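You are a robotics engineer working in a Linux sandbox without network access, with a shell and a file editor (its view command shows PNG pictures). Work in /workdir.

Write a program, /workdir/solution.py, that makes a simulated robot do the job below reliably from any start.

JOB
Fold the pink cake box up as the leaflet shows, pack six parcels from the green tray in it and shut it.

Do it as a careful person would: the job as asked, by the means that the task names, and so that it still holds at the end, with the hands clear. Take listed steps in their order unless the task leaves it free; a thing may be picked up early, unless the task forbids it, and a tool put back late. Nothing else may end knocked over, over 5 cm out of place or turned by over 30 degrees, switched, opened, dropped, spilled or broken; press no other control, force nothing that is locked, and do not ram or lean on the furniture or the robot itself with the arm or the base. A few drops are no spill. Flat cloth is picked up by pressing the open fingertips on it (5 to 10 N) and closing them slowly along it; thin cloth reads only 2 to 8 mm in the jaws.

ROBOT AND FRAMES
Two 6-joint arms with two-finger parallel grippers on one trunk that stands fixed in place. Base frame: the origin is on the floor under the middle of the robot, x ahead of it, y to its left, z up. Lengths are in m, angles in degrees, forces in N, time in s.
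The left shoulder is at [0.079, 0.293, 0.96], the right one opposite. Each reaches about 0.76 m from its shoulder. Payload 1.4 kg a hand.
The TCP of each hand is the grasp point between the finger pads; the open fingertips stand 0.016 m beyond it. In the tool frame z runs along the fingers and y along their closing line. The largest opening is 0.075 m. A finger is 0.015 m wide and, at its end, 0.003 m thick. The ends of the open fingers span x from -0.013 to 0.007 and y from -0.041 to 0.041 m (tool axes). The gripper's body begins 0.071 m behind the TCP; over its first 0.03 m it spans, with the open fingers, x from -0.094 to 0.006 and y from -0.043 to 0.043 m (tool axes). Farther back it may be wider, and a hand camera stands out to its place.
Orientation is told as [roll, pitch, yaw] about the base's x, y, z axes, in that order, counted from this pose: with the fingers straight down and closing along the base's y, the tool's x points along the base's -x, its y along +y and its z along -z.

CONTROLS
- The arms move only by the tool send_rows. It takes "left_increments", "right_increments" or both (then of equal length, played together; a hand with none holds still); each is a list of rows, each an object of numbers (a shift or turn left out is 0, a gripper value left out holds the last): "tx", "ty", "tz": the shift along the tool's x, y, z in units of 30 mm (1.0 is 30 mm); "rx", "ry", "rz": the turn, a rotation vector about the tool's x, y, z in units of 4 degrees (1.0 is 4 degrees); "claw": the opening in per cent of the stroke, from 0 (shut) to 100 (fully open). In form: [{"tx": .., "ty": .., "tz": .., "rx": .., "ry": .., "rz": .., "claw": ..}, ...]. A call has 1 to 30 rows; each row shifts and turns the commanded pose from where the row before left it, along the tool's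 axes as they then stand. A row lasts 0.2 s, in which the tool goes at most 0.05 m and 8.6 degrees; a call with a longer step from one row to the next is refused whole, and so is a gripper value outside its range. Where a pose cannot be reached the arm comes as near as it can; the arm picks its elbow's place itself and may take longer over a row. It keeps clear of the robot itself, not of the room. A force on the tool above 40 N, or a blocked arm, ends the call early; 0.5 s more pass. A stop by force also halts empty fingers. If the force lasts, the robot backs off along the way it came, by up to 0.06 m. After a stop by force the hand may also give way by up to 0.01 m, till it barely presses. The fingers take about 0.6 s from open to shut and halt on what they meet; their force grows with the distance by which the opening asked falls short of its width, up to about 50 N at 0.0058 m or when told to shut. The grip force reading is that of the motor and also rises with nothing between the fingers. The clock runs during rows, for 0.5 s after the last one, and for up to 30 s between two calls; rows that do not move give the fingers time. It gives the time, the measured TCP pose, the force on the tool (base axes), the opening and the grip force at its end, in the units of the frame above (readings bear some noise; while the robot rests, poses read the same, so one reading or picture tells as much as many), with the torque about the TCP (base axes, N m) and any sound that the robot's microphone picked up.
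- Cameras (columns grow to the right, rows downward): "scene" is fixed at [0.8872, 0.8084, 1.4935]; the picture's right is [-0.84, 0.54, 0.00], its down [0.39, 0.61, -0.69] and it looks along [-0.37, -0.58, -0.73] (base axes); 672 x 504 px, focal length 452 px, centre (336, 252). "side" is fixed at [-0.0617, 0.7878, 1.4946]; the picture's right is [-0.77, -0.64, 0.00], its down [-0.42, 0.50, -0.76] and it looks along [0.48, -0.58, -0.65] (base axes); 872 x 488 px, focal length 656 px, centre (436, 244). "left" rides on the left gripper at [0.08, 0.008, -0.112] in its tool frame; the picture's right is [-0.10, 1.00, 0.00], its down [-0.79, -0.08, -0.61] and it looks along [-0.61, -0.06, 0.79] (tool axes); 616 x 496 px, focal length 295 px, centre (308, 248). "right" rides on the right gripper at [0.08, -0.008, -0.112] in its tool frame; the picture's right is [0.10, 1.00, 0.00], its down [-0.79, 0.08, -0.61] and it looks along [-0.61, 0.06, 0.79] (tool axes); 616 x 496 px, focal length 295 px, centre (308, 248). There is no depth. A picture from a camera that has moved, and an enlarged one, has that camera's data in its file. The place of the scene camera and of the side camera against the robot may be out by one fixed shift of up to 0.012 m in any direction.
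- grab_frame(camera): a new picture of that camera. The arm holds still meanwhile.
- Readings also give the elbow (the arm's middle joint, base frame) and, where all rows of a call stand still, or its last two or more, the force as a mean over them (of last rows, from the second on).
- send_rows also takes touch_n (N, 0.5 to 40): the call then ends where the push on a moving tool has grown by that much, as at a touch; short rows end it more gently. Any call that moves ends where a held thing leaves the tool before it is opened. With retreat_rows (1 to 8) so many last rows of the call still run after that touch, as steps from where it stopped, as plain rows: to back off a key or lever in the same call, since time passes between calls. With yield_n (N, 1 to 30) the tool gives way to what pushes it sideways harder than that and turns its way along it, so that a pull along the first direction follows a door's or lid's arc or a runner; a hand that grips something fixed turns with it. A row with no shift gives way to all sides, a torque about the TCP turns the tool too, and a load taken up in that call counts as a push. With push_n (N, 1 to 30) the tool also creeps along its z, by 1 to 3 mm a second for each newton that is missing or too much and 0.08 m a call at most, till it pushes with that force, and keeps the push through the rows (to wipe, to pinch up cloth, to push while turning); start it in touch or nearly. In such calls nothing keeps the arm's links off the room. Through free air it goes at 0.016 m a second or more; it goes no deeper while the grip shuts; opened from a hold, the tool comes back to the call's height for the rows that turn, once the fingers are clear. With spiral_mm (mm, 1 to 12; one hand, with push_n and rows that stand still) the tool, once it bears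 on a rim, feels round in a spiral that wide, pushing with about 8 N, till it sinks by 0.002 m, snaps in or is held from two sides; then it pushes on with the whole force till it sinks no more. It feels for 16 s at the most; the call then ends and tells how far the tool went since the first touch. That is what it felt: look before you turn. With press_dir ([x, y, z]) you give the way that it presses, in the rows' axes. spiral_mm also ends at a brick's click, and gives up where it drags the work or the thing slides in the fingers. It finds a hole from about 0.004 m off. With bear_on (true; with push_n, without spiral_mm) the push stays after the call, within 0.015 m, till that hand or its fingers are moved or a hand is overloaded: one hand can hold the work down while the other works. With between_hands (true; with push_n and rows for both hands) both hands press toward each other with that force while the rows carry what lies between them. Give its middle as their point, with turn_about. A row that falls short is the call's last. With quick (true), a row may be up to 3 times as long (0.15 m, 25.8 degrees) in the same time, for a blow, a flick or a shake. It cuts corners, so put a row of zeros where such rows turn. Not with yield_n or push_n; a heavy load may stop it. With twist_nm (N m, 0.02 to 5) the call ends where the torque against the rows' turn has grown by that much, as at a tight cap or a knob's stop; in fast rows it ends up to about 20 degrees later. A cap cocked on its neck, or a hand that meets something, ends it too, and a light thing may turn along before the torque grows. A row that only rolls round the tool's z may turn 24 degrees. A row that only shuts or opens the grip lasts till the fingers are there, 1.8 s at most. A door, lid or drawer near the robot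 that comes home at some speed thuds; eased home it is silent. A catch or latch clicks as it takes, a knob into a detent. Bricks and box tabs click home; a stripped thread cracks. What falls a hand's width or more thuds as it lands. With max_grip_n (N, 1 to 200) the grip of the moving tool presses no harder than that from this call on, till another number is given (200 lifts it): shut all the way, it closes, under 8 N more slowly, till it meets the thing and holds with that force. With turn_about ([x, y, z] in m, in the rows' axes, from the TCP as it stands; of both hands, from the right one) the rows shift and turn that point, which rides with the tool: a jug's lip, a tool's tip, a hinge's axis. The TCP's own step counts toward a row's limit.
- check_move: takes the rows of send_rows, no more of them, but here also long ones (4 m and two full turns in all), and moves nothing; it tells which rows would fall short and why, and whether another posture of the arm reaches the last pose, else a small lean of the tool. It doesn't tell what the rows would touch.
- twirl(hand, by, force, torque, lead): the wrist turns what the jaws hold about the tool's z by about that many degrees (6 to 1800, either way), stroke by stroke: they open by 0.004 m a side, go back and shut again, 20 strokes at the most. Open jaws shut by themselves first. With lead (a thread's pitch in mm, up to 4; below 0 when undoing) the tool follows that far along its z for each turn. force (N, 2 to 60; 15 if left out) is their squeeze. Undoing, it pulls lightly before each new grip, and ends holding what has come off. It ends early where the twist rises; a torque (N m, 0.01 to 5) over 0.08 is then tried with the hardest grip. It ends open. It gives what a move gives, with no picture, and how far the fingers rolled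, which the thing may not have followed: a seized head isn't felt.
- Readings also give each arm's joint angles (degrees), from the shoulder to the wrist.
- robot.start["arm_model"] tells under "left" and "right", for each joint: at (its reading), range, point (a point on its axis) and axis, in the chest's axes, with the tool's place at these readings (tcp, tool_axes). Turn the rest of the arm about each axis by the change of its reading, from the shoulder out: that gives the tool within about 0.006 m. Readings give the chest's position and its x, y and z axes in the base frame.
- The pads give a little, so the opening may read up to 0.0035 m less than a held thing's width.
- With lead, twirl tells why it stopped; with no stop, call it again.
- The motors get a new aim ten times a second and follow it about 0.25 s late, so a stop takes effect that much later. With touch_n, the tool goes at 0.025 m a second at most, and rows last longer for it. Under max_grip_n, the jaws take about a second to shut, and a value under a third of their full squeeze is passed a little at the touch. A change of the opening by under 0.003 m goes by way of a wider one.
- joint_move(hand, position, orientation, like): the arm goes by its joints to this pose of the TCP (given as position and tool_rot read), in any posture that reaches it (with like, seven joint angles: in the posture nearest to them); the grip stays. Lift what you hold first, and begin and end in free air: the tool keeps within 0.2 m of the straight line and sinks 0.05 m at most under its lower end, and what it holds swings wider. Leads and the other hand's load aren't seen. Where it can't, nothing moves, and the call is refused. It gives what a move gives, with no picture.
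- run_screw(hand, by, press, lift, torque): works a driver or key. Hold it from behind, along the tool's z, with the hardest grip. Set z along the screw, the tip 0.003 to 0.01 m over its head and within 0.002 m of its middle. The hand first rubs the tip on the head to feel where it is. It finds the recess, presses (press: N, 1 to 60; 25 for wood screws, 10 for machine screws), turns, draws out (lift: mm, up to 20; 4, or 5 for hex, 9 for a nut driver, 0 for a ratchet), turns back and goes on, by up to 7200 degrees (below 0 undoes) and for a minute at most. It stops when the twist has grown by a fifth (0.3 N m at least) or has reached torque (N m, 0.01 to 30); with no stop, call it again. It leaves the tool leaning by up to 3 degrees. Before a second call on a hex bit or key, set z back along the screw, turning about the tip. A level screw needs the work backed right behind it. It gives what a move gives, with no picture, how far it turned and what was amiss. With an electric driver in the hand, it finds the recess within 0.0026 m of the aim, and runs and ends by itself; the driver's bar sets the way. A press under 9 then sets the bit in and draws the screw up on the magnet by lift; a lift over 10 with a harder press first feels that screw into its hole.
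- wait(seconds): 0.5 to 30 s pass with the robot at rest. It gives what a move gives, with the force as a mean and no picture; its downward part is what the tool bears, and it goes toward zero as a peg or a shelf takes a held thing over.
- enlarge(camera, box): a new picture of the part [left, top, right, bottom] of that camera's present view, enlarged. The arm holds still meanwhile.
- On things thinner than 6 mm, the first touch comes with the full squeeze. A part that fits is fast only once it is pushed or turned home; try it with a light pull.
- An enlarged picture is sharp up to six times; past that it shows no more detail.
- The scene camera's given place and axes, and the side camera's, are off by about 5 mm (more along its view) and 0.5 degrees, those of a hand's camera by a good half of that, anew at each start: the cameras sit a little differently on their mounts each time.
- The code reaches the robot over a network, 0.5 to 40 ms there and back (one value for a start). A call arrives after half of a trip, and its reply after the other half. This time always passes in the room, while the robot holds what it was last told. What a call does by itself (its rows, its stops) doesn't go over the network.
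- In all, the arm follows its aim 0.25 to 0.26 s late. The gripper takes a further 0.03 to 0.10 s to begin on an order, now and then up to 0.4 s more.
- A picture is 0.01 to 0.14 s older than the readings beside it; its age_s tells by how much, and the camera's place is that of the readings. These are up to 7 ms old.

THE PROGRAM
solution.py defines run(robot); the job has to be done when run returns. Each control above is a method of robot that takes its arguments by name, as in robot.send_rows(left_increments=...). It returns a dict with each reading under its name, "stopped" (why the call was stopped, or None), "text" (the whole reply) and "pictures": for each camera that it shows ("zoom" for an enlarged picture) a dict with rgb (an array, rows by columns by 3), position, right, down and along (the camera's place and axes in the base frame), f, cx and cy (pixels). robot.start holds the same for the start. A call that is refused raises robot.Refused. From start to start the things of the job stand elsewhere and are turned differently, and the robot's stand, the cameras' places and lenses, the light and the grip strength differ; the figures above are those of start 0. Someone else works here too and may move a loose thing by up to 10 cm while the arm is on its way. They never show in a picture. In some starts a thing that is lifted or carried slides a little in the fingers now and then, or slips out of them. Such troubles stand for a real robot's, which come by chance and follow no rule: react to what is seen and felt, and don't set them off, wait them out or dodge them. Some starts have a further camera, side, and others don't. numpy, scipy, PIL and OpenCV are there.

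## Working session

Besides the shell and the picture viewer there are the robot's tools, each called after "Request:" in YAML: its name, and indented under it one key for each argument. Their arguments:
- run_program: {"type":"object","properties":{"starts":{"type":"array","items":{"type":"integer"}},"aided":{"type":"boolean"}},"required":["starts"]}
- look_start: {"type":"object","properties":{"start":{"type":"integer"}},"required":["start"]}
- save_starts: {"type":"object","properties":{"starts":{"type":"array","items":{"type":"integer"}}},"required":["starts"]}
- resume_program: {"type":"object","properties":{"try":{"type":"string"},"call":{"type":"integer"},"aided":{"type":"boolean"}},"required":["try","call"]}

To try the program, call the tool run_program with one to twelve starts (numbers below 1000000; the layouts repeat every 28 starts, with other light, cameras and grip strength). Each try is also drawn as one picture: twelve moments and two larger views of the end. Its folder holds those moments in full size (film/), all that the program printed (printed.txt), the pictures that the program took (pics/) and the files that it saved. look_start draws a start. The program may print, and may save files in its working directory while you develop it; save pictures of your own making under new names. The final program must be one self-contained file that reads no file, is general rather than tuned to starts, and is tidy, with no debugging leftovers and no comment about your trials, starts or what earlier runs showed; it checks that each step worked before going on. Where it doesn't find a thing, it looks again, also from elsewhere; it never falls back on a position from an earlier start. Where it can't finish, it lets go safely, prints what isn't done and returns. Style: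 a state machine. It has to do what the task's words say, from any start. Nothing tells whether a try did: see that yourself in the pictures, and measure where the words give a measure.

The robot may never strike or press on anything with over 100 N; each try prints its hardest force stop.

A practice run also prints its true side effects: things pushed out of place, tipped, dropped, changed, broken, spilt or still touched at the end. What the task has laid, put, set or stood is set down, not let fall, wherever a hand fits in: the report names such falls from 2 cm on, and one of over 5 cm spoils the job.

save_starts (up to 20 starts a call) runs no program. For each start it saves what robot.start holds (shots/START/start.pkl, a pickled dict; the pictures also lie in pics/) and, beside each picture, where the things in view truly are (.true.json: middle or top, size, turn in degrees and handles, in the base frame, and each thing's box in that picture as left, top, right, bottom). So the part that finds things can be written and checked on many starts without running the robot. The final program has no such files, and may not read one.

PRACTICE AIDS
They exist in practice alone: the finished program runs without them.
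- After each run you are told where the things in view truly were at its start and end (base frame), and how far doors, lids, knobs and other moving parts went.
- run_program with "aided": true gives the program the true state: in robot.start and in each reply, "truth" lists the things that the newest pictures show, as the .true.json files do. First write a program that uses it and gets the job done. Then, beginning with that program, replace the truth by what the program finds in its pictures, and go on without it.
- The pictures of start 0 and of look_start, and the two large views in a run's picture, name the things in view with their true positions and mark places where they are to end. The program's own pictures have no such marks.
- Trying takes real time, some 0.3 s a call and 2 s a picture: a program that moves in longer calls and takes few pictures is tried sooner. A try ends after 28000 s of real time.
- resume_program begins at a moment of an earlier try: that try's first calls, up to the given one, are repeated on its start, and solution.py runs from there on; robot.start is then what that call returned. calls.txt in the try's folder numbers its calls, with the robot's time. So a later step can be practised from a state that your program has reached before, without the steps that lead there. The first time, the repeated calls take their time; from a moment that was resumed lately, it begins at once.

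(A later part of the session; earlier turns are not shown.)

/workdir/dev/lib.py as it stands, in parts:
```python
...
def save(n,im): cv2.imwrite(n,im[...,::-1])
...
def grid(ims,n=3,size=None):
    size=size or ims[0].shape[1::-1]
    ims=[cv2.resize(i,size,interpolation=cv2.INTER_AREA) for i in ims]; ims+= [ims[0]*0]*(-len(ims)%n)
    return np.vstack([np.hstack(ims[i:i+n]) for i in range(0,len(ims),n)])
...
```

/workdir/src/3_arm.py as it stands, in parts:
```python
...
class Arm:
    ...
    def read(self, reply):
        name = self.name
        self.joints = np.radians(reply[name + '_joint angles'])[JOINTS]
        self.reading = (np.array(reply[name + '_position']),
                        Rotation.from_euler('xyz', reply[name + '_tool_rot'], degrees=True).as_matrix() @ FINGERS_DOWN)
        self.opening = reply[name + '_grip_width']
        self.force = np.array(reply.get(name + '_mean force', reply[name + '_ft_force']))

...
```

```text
truly, at the start (base frame, m): pink cake box middle [0.433, 0.171, 0.721], turned 10.0 degrees; parcel middle [0.439, -0.122, 0.733], turned 53.0 degrees; pink cake box inside top [0.432, 0.173, 0.723], turned 10.0 degrees; parcel middle [0.568, -0.21, 0.733], turned 52.0 degrees; parcel middle [0.503, -0.166, 0.733], turned 61.0 degrees; parcel middle [0.451, -0.244, 0.733], turned 54.0 degrees; parcel middle [0.515, -0.287, 0.733], turned 59.0 degrees; parcel middle [0.386, -0.2, 0.733], turned 58.0 degrees; pink cake box left front ear middle [0.336, 0.039, 0.721], turned to -0.0 degrees (shut 90.0, open 0.0); pink cake box left side middle [0.315, 0.149, 0.721], turned to 0.0 degrees (shut 90.0, open 0.0); pink cake box front wall middle [0.453, 0.062, 0.721], turned to -0.0 degrees (shut 90.0, open 0.0); pink cake box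 wall top middle [0.458, 0.034, 0.721], turned to -0.0 degrees (shut 90.0, open 0.0); pink cake box inner wall middle [0.463, 0.007, 0.721], turned to -0.0 degrees (shut 90.0, open 0.0); pink cake box left back ear middle [0.295, 0.258, 0.721], turned to 0.0 degrees (shut 90.0, open 0.0); pink cake box back wall middle [0.412, 0.281, 0.721], turned to -0.0 degrees (shut 90.0, open 0.0); pink cake box right front ear middle [0.57, 0.082, 0.721], turned to -0.0 degrees (shut 90.0, open 0.0)
truly, at the end (base frame, m): pink cake box middle [0.406, 0.236, 0.721], turned -10.0 degrees; parcel middle [0.463, 0.267, 0.732], turned 79.0 degrees; pink cake box inside top [0.406, 0.238, 0.723], turned -10.0 degrees; parcel middle [0.363, 0.287, 0.732], turned 80.0 degrees; parcel middle [0.413, 0.277, 0.732], turned 80.0 degrees; parcel middle [0.452, 0.198, 0.732], turned -101.0 degrees; parcel middle [0.35, 0.217, 0.732], turned -101.0 degrees; parcel middle [0.401, 0.207, 0.732], turned -101.0 degrees; pink cake box left back ear middle [0.355, 0.33, 0.746], turned to 89.7 degrees (shut 90.0, open 0.0); pink cake box back wall middle [0.422, 0.322, 0.746], turned to 87.6 degrees (shut 90.0, open 0.0); pink cake box left lid wing middle [0.32, 0.256, 0.749], turned to 95.7 degrees (shut 90.0, open 0.0); pink cake box left side middle [0.313, 0.253, 0.746], turned to 89.5 degrees (shut 90.0, open 0.0); pink cake box lid middle [0.407, 0.243, 0.768], turned to 94.1 degrees (shut 90.0, open 0.0); pink cake box right back ear middle [0.487, 0.306, 0.746], turned to 89.8 degrees (shut 90.0, open 0.0); pink cake box left front ear middle [0.327, 0.166, 0.746], turned to 89.6 degrees (shut 90.0, open 0.0); pink cake box wall top middle [0.391, 0.154, 0.771], turned to 79.9 degrees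 (shut 90.0, open 0.0)
truly, parts that move: pink cake box left front ear turns from 90 (shut) to 0 (open) degrees: -0 at the start, -17.6 to 155.6 on the way, 89.6 at the end; pink cake box left side turns from 90 (shut) to 0 (open) degrees: 0 at the start, 0 to 144.1 on the way, 89.5 at the end; pink cake box front wall turns from 90 (shut) to 0 (open) degrees: -0 at the start, -0.9 to 90.6 on the way, 89.5 at the end; pink cake box wall top turns from 90 (shut) to 0 (open) degrees: -0 at the start, -0.3 to 98.4 on the way, 79.9 at the end; pink cake box inner wall turns from 90 (shut) to 0 (open) degrees: -0 at the start, -0 to 111.1 on the way, 99.1 at the end; pink cake box left back ear turns from 90 (shut) to 0 (open) degrees: 0 at the start, -17.9 to 155.6 on the way, 89.7 at the end; pink cake box back wall turns from 90 (shut) to 0 (open) degrees: -0 at the start, -0.3 to 90.5 on the way, 87.6 at the end; pink cake box right front ear turns from 90 (shut) to 0 (open) degrees: -0 at the start, -28.1 to 156.4 on the way, 89.6 at the end

start 215: the program ran to its end; ended at 1385 s after 791 calls; force stops 0; side effects: none; picture: runs/081_start215/film.png
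truly, at the start (base frame, m): pink cake box middle [0.469, 0.139, 0.721], turned -3.0 degrees; parcel middle [0.508, -0.167, 0.733], turned 36.0 degrees; pink cake box inside top [0.469, 0.141, 0.723], turned -3.0 degrees; parcel middle [0.484, -0.287, 0.733], turned 37.0 degrees; parcel middle [0.533, -0.347, 0.733], turned 42.0 degrees; parcel middle [0.435, -0.226, 0.733], turned 41.0 degrees; parcel middle [0.606, -0.288, 0.733], turned 35.0 degrees; parcel middle [0.557, -0.228, 0.733], turned 44.0 degrees; pink cake box left front ear middle [0.344, 0.032, 0.721], turned to -0.0 degrees (shut 90.0, open 0.0); pink cake box left side middle [0.35, 0.145, 0.721], turned to 0.0 degrees (shut 90.0, open 0.0); pink cake box front wall middle [0.463, 0.028, 0.721], turned to -0.0 degrees (shut 90.0, open 0.0); pink cake box wall top middle [0.462, 0.0, 0.721], turned to -0.0 degrees (shut 90.0, open 0.0); pink cake box left back ear middle [0.355, 0.255, 0.721], turned to 0.0 degrees (shut 90.0, open 0.0); pink cake box inner wall middle [0.461, -0.027, 0.721], turned to -0.0 degrees (shut 90.0, open 0.0); pink cake box back wall middle [0.474, 0.25, 0.721], turned to -0.0 degrees (shut 90.0, open 0.0); pink cake box left lid wing middle [0.37, 0.364, 0.721], turned to 0.0 degrees (shut 90.0, open 0.0)
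truly, at the end (base frame, m): pink cake box middle [0.411, 0.221, 0.721], turned -10.0 degrees; parcel middle [0.47, 0.252, 0.732], turned 79.0 degrees; pink cake box inside top [0.411, 0.223, 0.723], turned -10.0 degrees; parcel middle [0.367, 0.268, 0.732], turned 80.0 degrees; parcel middle [0.418, 0.26, 0.732], turned 79.0 degrees; parcel middle [0.457, 0.185, 0.732], turned -100.0 degrees; parcel middle [0.356, 0.203, 0.732], turned -100.0 degrees; parcel middle [0.405, 0.192, 0.732], turned -100.0 degrees; pink cake box left back ear middle [0.359, 0.315, 0.746], turned to 89.4 degrees (shut 90.0, open 0.0); pink cake box back wall middle [0.425, 0.308, 0.746], turned to 87.6 degrees (shut 90.0, open 0.0); pink cake box left lid wing middle [0.324, 0.241, 0.749], turned to 93.3 degrees (shut 90.0, open 0.0); pink cake box left side middle [0.317, 0.237, 0.746], turned to 89.7 degrees (shut 90.0, open 0.0); pink cake box lid middle [0.412, 0.228, 0.768], turned to 94.3 degrees (shut 90.0, open 0.0); pink cake box right back ear middle [0.491, 0.292, 0.746], turned to 89.6 degrees (shut 90.0, open 0.0); pink cake box left front ear middle [0.332, 0.15, 0.746], turned to 89.6 degrees (shut 90.0, open 0.0); pink cake box wall top middle [0.397, 0.139, 0.771], turned to 84.9 degrees (shut 90.0, open 0.0)
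truly, parts that move: pink cake box left front ear turns from 90 (shut) to 0 (open) degrees: -0 at the start, -27.8 to 155.3 on the way, 89.6 at the end; pink cake box left side turns from 90 (shut) to 0 (open) degrees: 0 at the start, 0 to 148.2 on the way, 89.7 at the end; pink cake box front wall turns from 90 (shut) to 0 (open) degrees: -0 at the start, -1.9 to 90.6 on the way, 89.4 at the end; pink cake box wall top turns from 90 (shut) to 0 (open) degrees: -0 at the start, -0.3 to 98.4 on the way, 84.9 at the end; pink cake box left back ear turns from 90 (shut) to 0 (open) degrees: 0 at the start, -27.9 to 156.1 on the way, 89.4 at the end; pink cake box inner wall turns from 90 (shut) to 0 (open) degrees: -0 at the start, -0 to 109.2 on the way, 94.2 at the end; pink cake box back wall turns from 90 (shut) to 0 (open) degrees: -0 at the start, -0.3 to 90.5 on the way, 87.6 at the end; pink cake box left lid wing turns from 90 (shut) to 0 (open) degrees: 0 at the start, 0 to 157.7 on the way, 93.3 at the end

start 216: the program ran to its end; ended at 1417 s after 830 calls; force stops 0; side effects: none; picture: runs/081_start216/film.png
truly, at the start (base frame, m): pink cake box middle [0.45, 0.181, 0.721], turned 6.0 degrees; parcel middle [0.48, -0.282, 0.733], turned -132.0 degrees; pink cake box inside top [0.45, 0.183, 0.723], turned 6.0 degrees; parcel middle [0.42, -0.232, 0.733], turned -124.0 degrees; parcel middle [0.359, -0.183, 0.733], turned -133.0 degrees; parcel middle [0.479, -0.159, 0.733], turned -131.0 degrees; parcel middle [0.54, -0.209, 0.733], turned -127.0 degrees; parcel middle [0.419, -0.11, 0.733], turned -126.0 degrees; pink cake box left front ear middle [0.343, 0.057, 0.721], turned to -0.0 degrees (shut 90.0, open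 0.0); pink cake box left side middle [0.332, 0.169, 0.721], turned to 0.0 degrees (shut 90.0, open 0.0); pink cake box front wall middle [0.462, 0.07, 0.721], turned to -0.0 degrees (shut 90.0, open 0.0); pink cake box wall top middle [0.465, 0.043, 0.721], turned to -0.0 degrees (shut 90.0, open 0.0); pink cake box inner wall middle [0.467, 0.015, 0.721], turned to -0.0 degrees (shut 90.0, open 0.0); pink cake box left back ear middle [0.32, 0.279, 0.721], turned to 0.0 degrees (shut 90.0, open 0.0); pink cake box back wall middle [0.438, 0.292, 0.721], turned to -0.0 degrees (shut 90.0, open 0.0); pink cake box right front ear middle [0.58, 0.082, 0.721], turned to -0.0 degrees (shut 90.0, open 0.0)
truly, at the end (base frame, m): pink cake box middle [0.418, 0.222, 0.721], turned -11.0 degrees; parcel middle [0.477, 0.25, 0.732], turned -103.0 degrees; pink cake box inside top [0.418, 0.224, 0.723], turned -11.0 degrees; parcel middle [0.376, 0.272, 0.732], turned -102.0 degrees; parcel middle [0.425, 0.264, 0.732], turned -101.0 degrees; parcel middle [0.361, 0.204, 0.732], turned 78.0 degrees; pink cake box left back ear middle [0.368, 0.317, 0.746], turned to 89.4 degrees (shut 90.0, open 0.0); pink cake box left lid wing middle [0.332, 0.244, 0.749], turned to 93.6 degrees (shut 90.0, open 0.0); pink cake box back wall middle [0.435, 0.308, 0.746], turned to 87.6 degrees (shut 90.0, open 0.0); pink cake box left side middle [0.325, 0.24, 0.746], turned to 89.8 degrees (shut 90.0, open 0.0); pink cake box lid middle [0.419, 0.229, 0.768], turned to 94.4 degrees (shut 90.0, open 0.0); pink cake box right back ear middle [0.5, 0.291, 0.746], turned to 89.5 degrees (shut 90.0, open 0.0); pink cake box left front ear middle [0.338, 0.153, 0.746], turned to 89.6 degrees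 (shut 90.0, open 0.0); pink cake box wall top middle [0.402, 0.14, 0.771], turned to 86.0 degrees (shut 90.0, open 0.0); pink cake box lid flap middle [0.403, 0.148, 0.745], turned to 85.3 degrees (shut 90.0, open 0.0); green tray middle [0.449, -0.196, 0.726], turned -129.0 degrees
truly, parts that move: pink cake box left front ear turns from 90 (shut) to 0 (open) degrees: -0 at the start, -24 to 156.3 on the way, 89.6 at the end; pink cake box left side turns from 90 (shut) to 0 (open) degrees: 0 at the start, 0 to 146.6 on the way, 89.8 at the end; pink cake box front wall turns from 90 (shut) to 0 (open) degrees: -0 at the start, -0.9 to 90.6 on the way, 89.4 at the end; pink cake box wall top turns from 90 (shut) to 0 (open) degrees: -0 at the start, -0.3 to 98.6 on the way, 86 at the end; pink cake box inner wall turns from 90 (shut) to 0 (open) degrees: -0 at the start, -0.1 to 110.9 on the way, 93.1 at the end; pink cake box left back ear turns from 90 (shut) to 0 (open) degrees: 0 at the start, -24.3 to 155.7 on the way, 89.4 at the end; pink cake box back wall turns from 90 (shut) to 0 (open) degrees: -0 at the start, -0.3 to 90.5 on the way, 87.6 at the end; pink cake box right front ear turns from 90 (shut) to 0 (open) degrees: -0 at the start, -27.8 to 156 on the way, 89.6 at the end
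Trying to pack the parcels: a parcel is not where it was
```

```bash
cd /workdir; ls runs/081_start208/pics | grep png | sort -n | tr '\n' ' '; ls runs/081_start208 runs/081_start208/film; cat /tmp/s1.py
```

```text
000_left.png 000_right.png 000_scene.png 000_side.png 005_left.png 009_left.png 013_left.png 017_left.png 022_right.png 026_right.png 030_right.png 034_right.png 037_right.png 042_left.png 049_left.png 052_left.png 064_left.png 065_zoom.png 068_left.png 081_left.png 082_zoom.png 087_right.png 091_left.png 105_left.png 106_zoom.png 109_left.png 118_left.png 122_left.png 132_left.png 133_zoom.png 136_left.png 150_left.png 151_zoom.png 155_left.png 167_left.png 168_zoom.png 172_left.png 179_left.png 180_zoom.png 186_right.png 190_left.png 204_left.png 205_zoom.png 211_right.png 214_left.png 226_left.png 232_right.png 235_left.png 247_left.png 252_right.png 255_left.png 266_left.png 270_right.png 273_left.png 284_left.png 288_left.png 296_left.png 297_zoom.png 300_left.png 305_right.png 315_right.png 316_zoom.png 319_left.png 324_right.png 333_left.png 368_left.png 369_zoom.png 373_left.png 381_left.png 382_zoom.png 385_left.png 394_left.png 395_zoom.png 398_left.png 409_left.png 412_left.png 413_zoom.png 416_left.png 423_left.png 424_zoom.png 427_left.png 438_left.png 439_zoom.png 442_left.png 452_left.png 453_zoom.png 457_left.png 468_left.png 469_zoom.png 472_left.png 482_left.png 483_zoom.png 486_left.png 497_left.png 498_zoom.png 501_left.png 513_left.png 514_zoom.png 517_left.png 526_left.png 527_zoom.png 531_left.png 542_left.png 543_zoom.png 546_left.png 553_left.png 554_zoom.png 557_left.png 569_left.png 570_zoom.png 574_right.png 577_left.png 588_left.png 589_zoom.png 598_left.png 599_zoom.png 602_left.png 603_zoom.png 608_right.png 617_left.png 618_zoom.png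 621_left.png 622_zoom.png 625_left.png 633_left.png 634_zoom.png 638_right.png 647_left.png 648_zoom.png 653_right.png 657_right.png 661_right.png 669_right.png 681_left.png 690_left.png 698_right.png 707_right.png 718_left.png 728_left.png 736_right.png 744_right.png 756_left.png 765_left.png 775_right.png 784_right.png 795_left.png 805_left.png 815_right.png 823_right.png 834_left.png 843_left.png 852_right.png 861_right.png 871_left.png 880_left.png 887_left.png 891_right.png 895_right.png 899_left.png 903_right.png 914_left.png 915_zoom.png 919_right.png 929_left.png 930_zoom.png 934_right.png 945_left.png 946_zoom.png 950_right.png 960_left.png 961_zoom.png 965_right.png 976_left.png 977_zoom.png 982_right.png 992_left.png 993_zoom.png 997_right.png 1007_left.png 1008_zoom.png 1012_right.png 1023_left.png 1024_zoom.png 1028_right.png runs/081_start208:
calls.txt
film
film.png
pics
printed.txt
solution.py

runs/081_start208/film:
00_0s.png
01_51s.png
02_102s.png
03_175s.png
04_271s.png
05_438s.png
06_607s.png
07_796s.png
08_981s.png
09_1218s.png
10_1501s.png
11_1805s.png
exec(open('/workdir/dev/lib.py').read())
R=sorted(glob.glob('/workdir/runs/%s_start*'%sys.argv[1])); ims=[]
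for r in R:
    im=cv2.imread(sorted(glob.glob(r+'/film/*'))[-1])[...,::-1].copy(); cv2.putText(im,r[-3:],(10,40),0,1.3,(255,255,0),3); ims.append(im)
save('/tmp/a.png',grid(ims,4,(400,300)))
ims=[]
for r in R:
    fs=sorted(glob.glob(r+'/pics/*.png'),key=lambda f:int(f.split('/')[-1].split('_')[0]))
    def score(f):
        im=cv2.imread(f)[...,::-1].astype(int); pink=((im[...,0]+im[...,2]-2*im[...,1])>35).astype('u1'); 
        if pink.sum()<500: return 0
        n,l,s,_=cv2.connectedComponentsWithStats(pink); k=1+s[1:,4].argmax(); h=np.zeros_like(pink); cv2.fillConvexPoly(h,cv2.convexHull(np.argwhere(l==k)[:,::-1].astype('i4')),1)
        return ((im[...,1]>im[...,0]+6)&(im[...,1]>im[...,2]+12)&(h>0)).sum()
    last=[f for f in fs if f.endswith('left.png') and json.load(open(f[:-4]+'.json'))['position'][2]>.9 and json.load(open(f[:-4]+'.json'))['position'][1]>.1]
    last=[f for f in last[-22:] if score(f)>5000][-1]
    im=cv2.imread(last)[...,::-1].copy(); cv2.putText(im,r[-3:]+' '+last.split('/')[-1][:4],(10,480),0,1.3,(255,255,0),3); ims.append(im)
save('/tmp/b.png',grid(ims,4,(400,320)))
```

View /workdir/runs/081_start208/film.png

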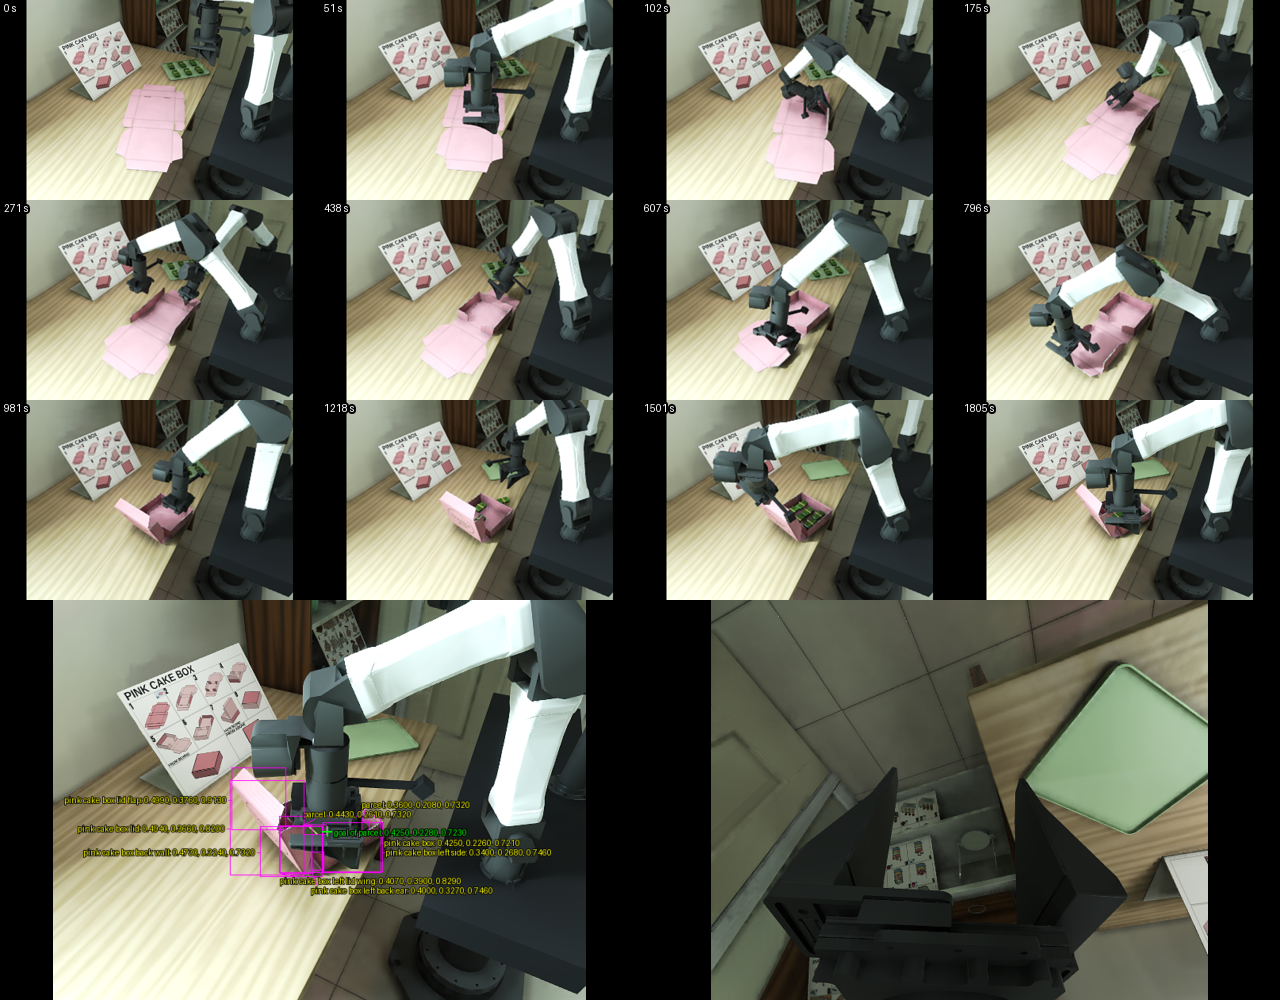

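Request:
save_starts:
  starts: [208]

```text
shots/208: start.pkl, pics/000_scene.true.json, pics/000_right.true.json, pics/000_left.true.json, pics/000_side.true.json
```

```bash
cd /workdir; cat > /tmp/v1.py <<'EOF'
exec(open('/workdir/dev/lib.py').read())
ims=[]
for f in sys.argv[3:]:
    p=glob.glob('/workdir/runs/%s/pics/%s_*.png'%(sys.argv[1],f))[0]; im=cv2.imread(p)[...,::-1].copy(); cv2.putText(im,p.split('/')[-1][:-4],(10,30),0,1,(255,255,0),2); ims.append(im)
save(sys.argv[2],grid(ims,3,(600,470)))
EOF
python3 /tmp/v1.py 081_start208 /tmp/a.png 570 574 589 598 599 603 608 617 618; python3 /tmp/v1.py 081_start208 /tmp/b.png 205 211 214 226 232 247 266 284 297
```

```text
(no output)
```

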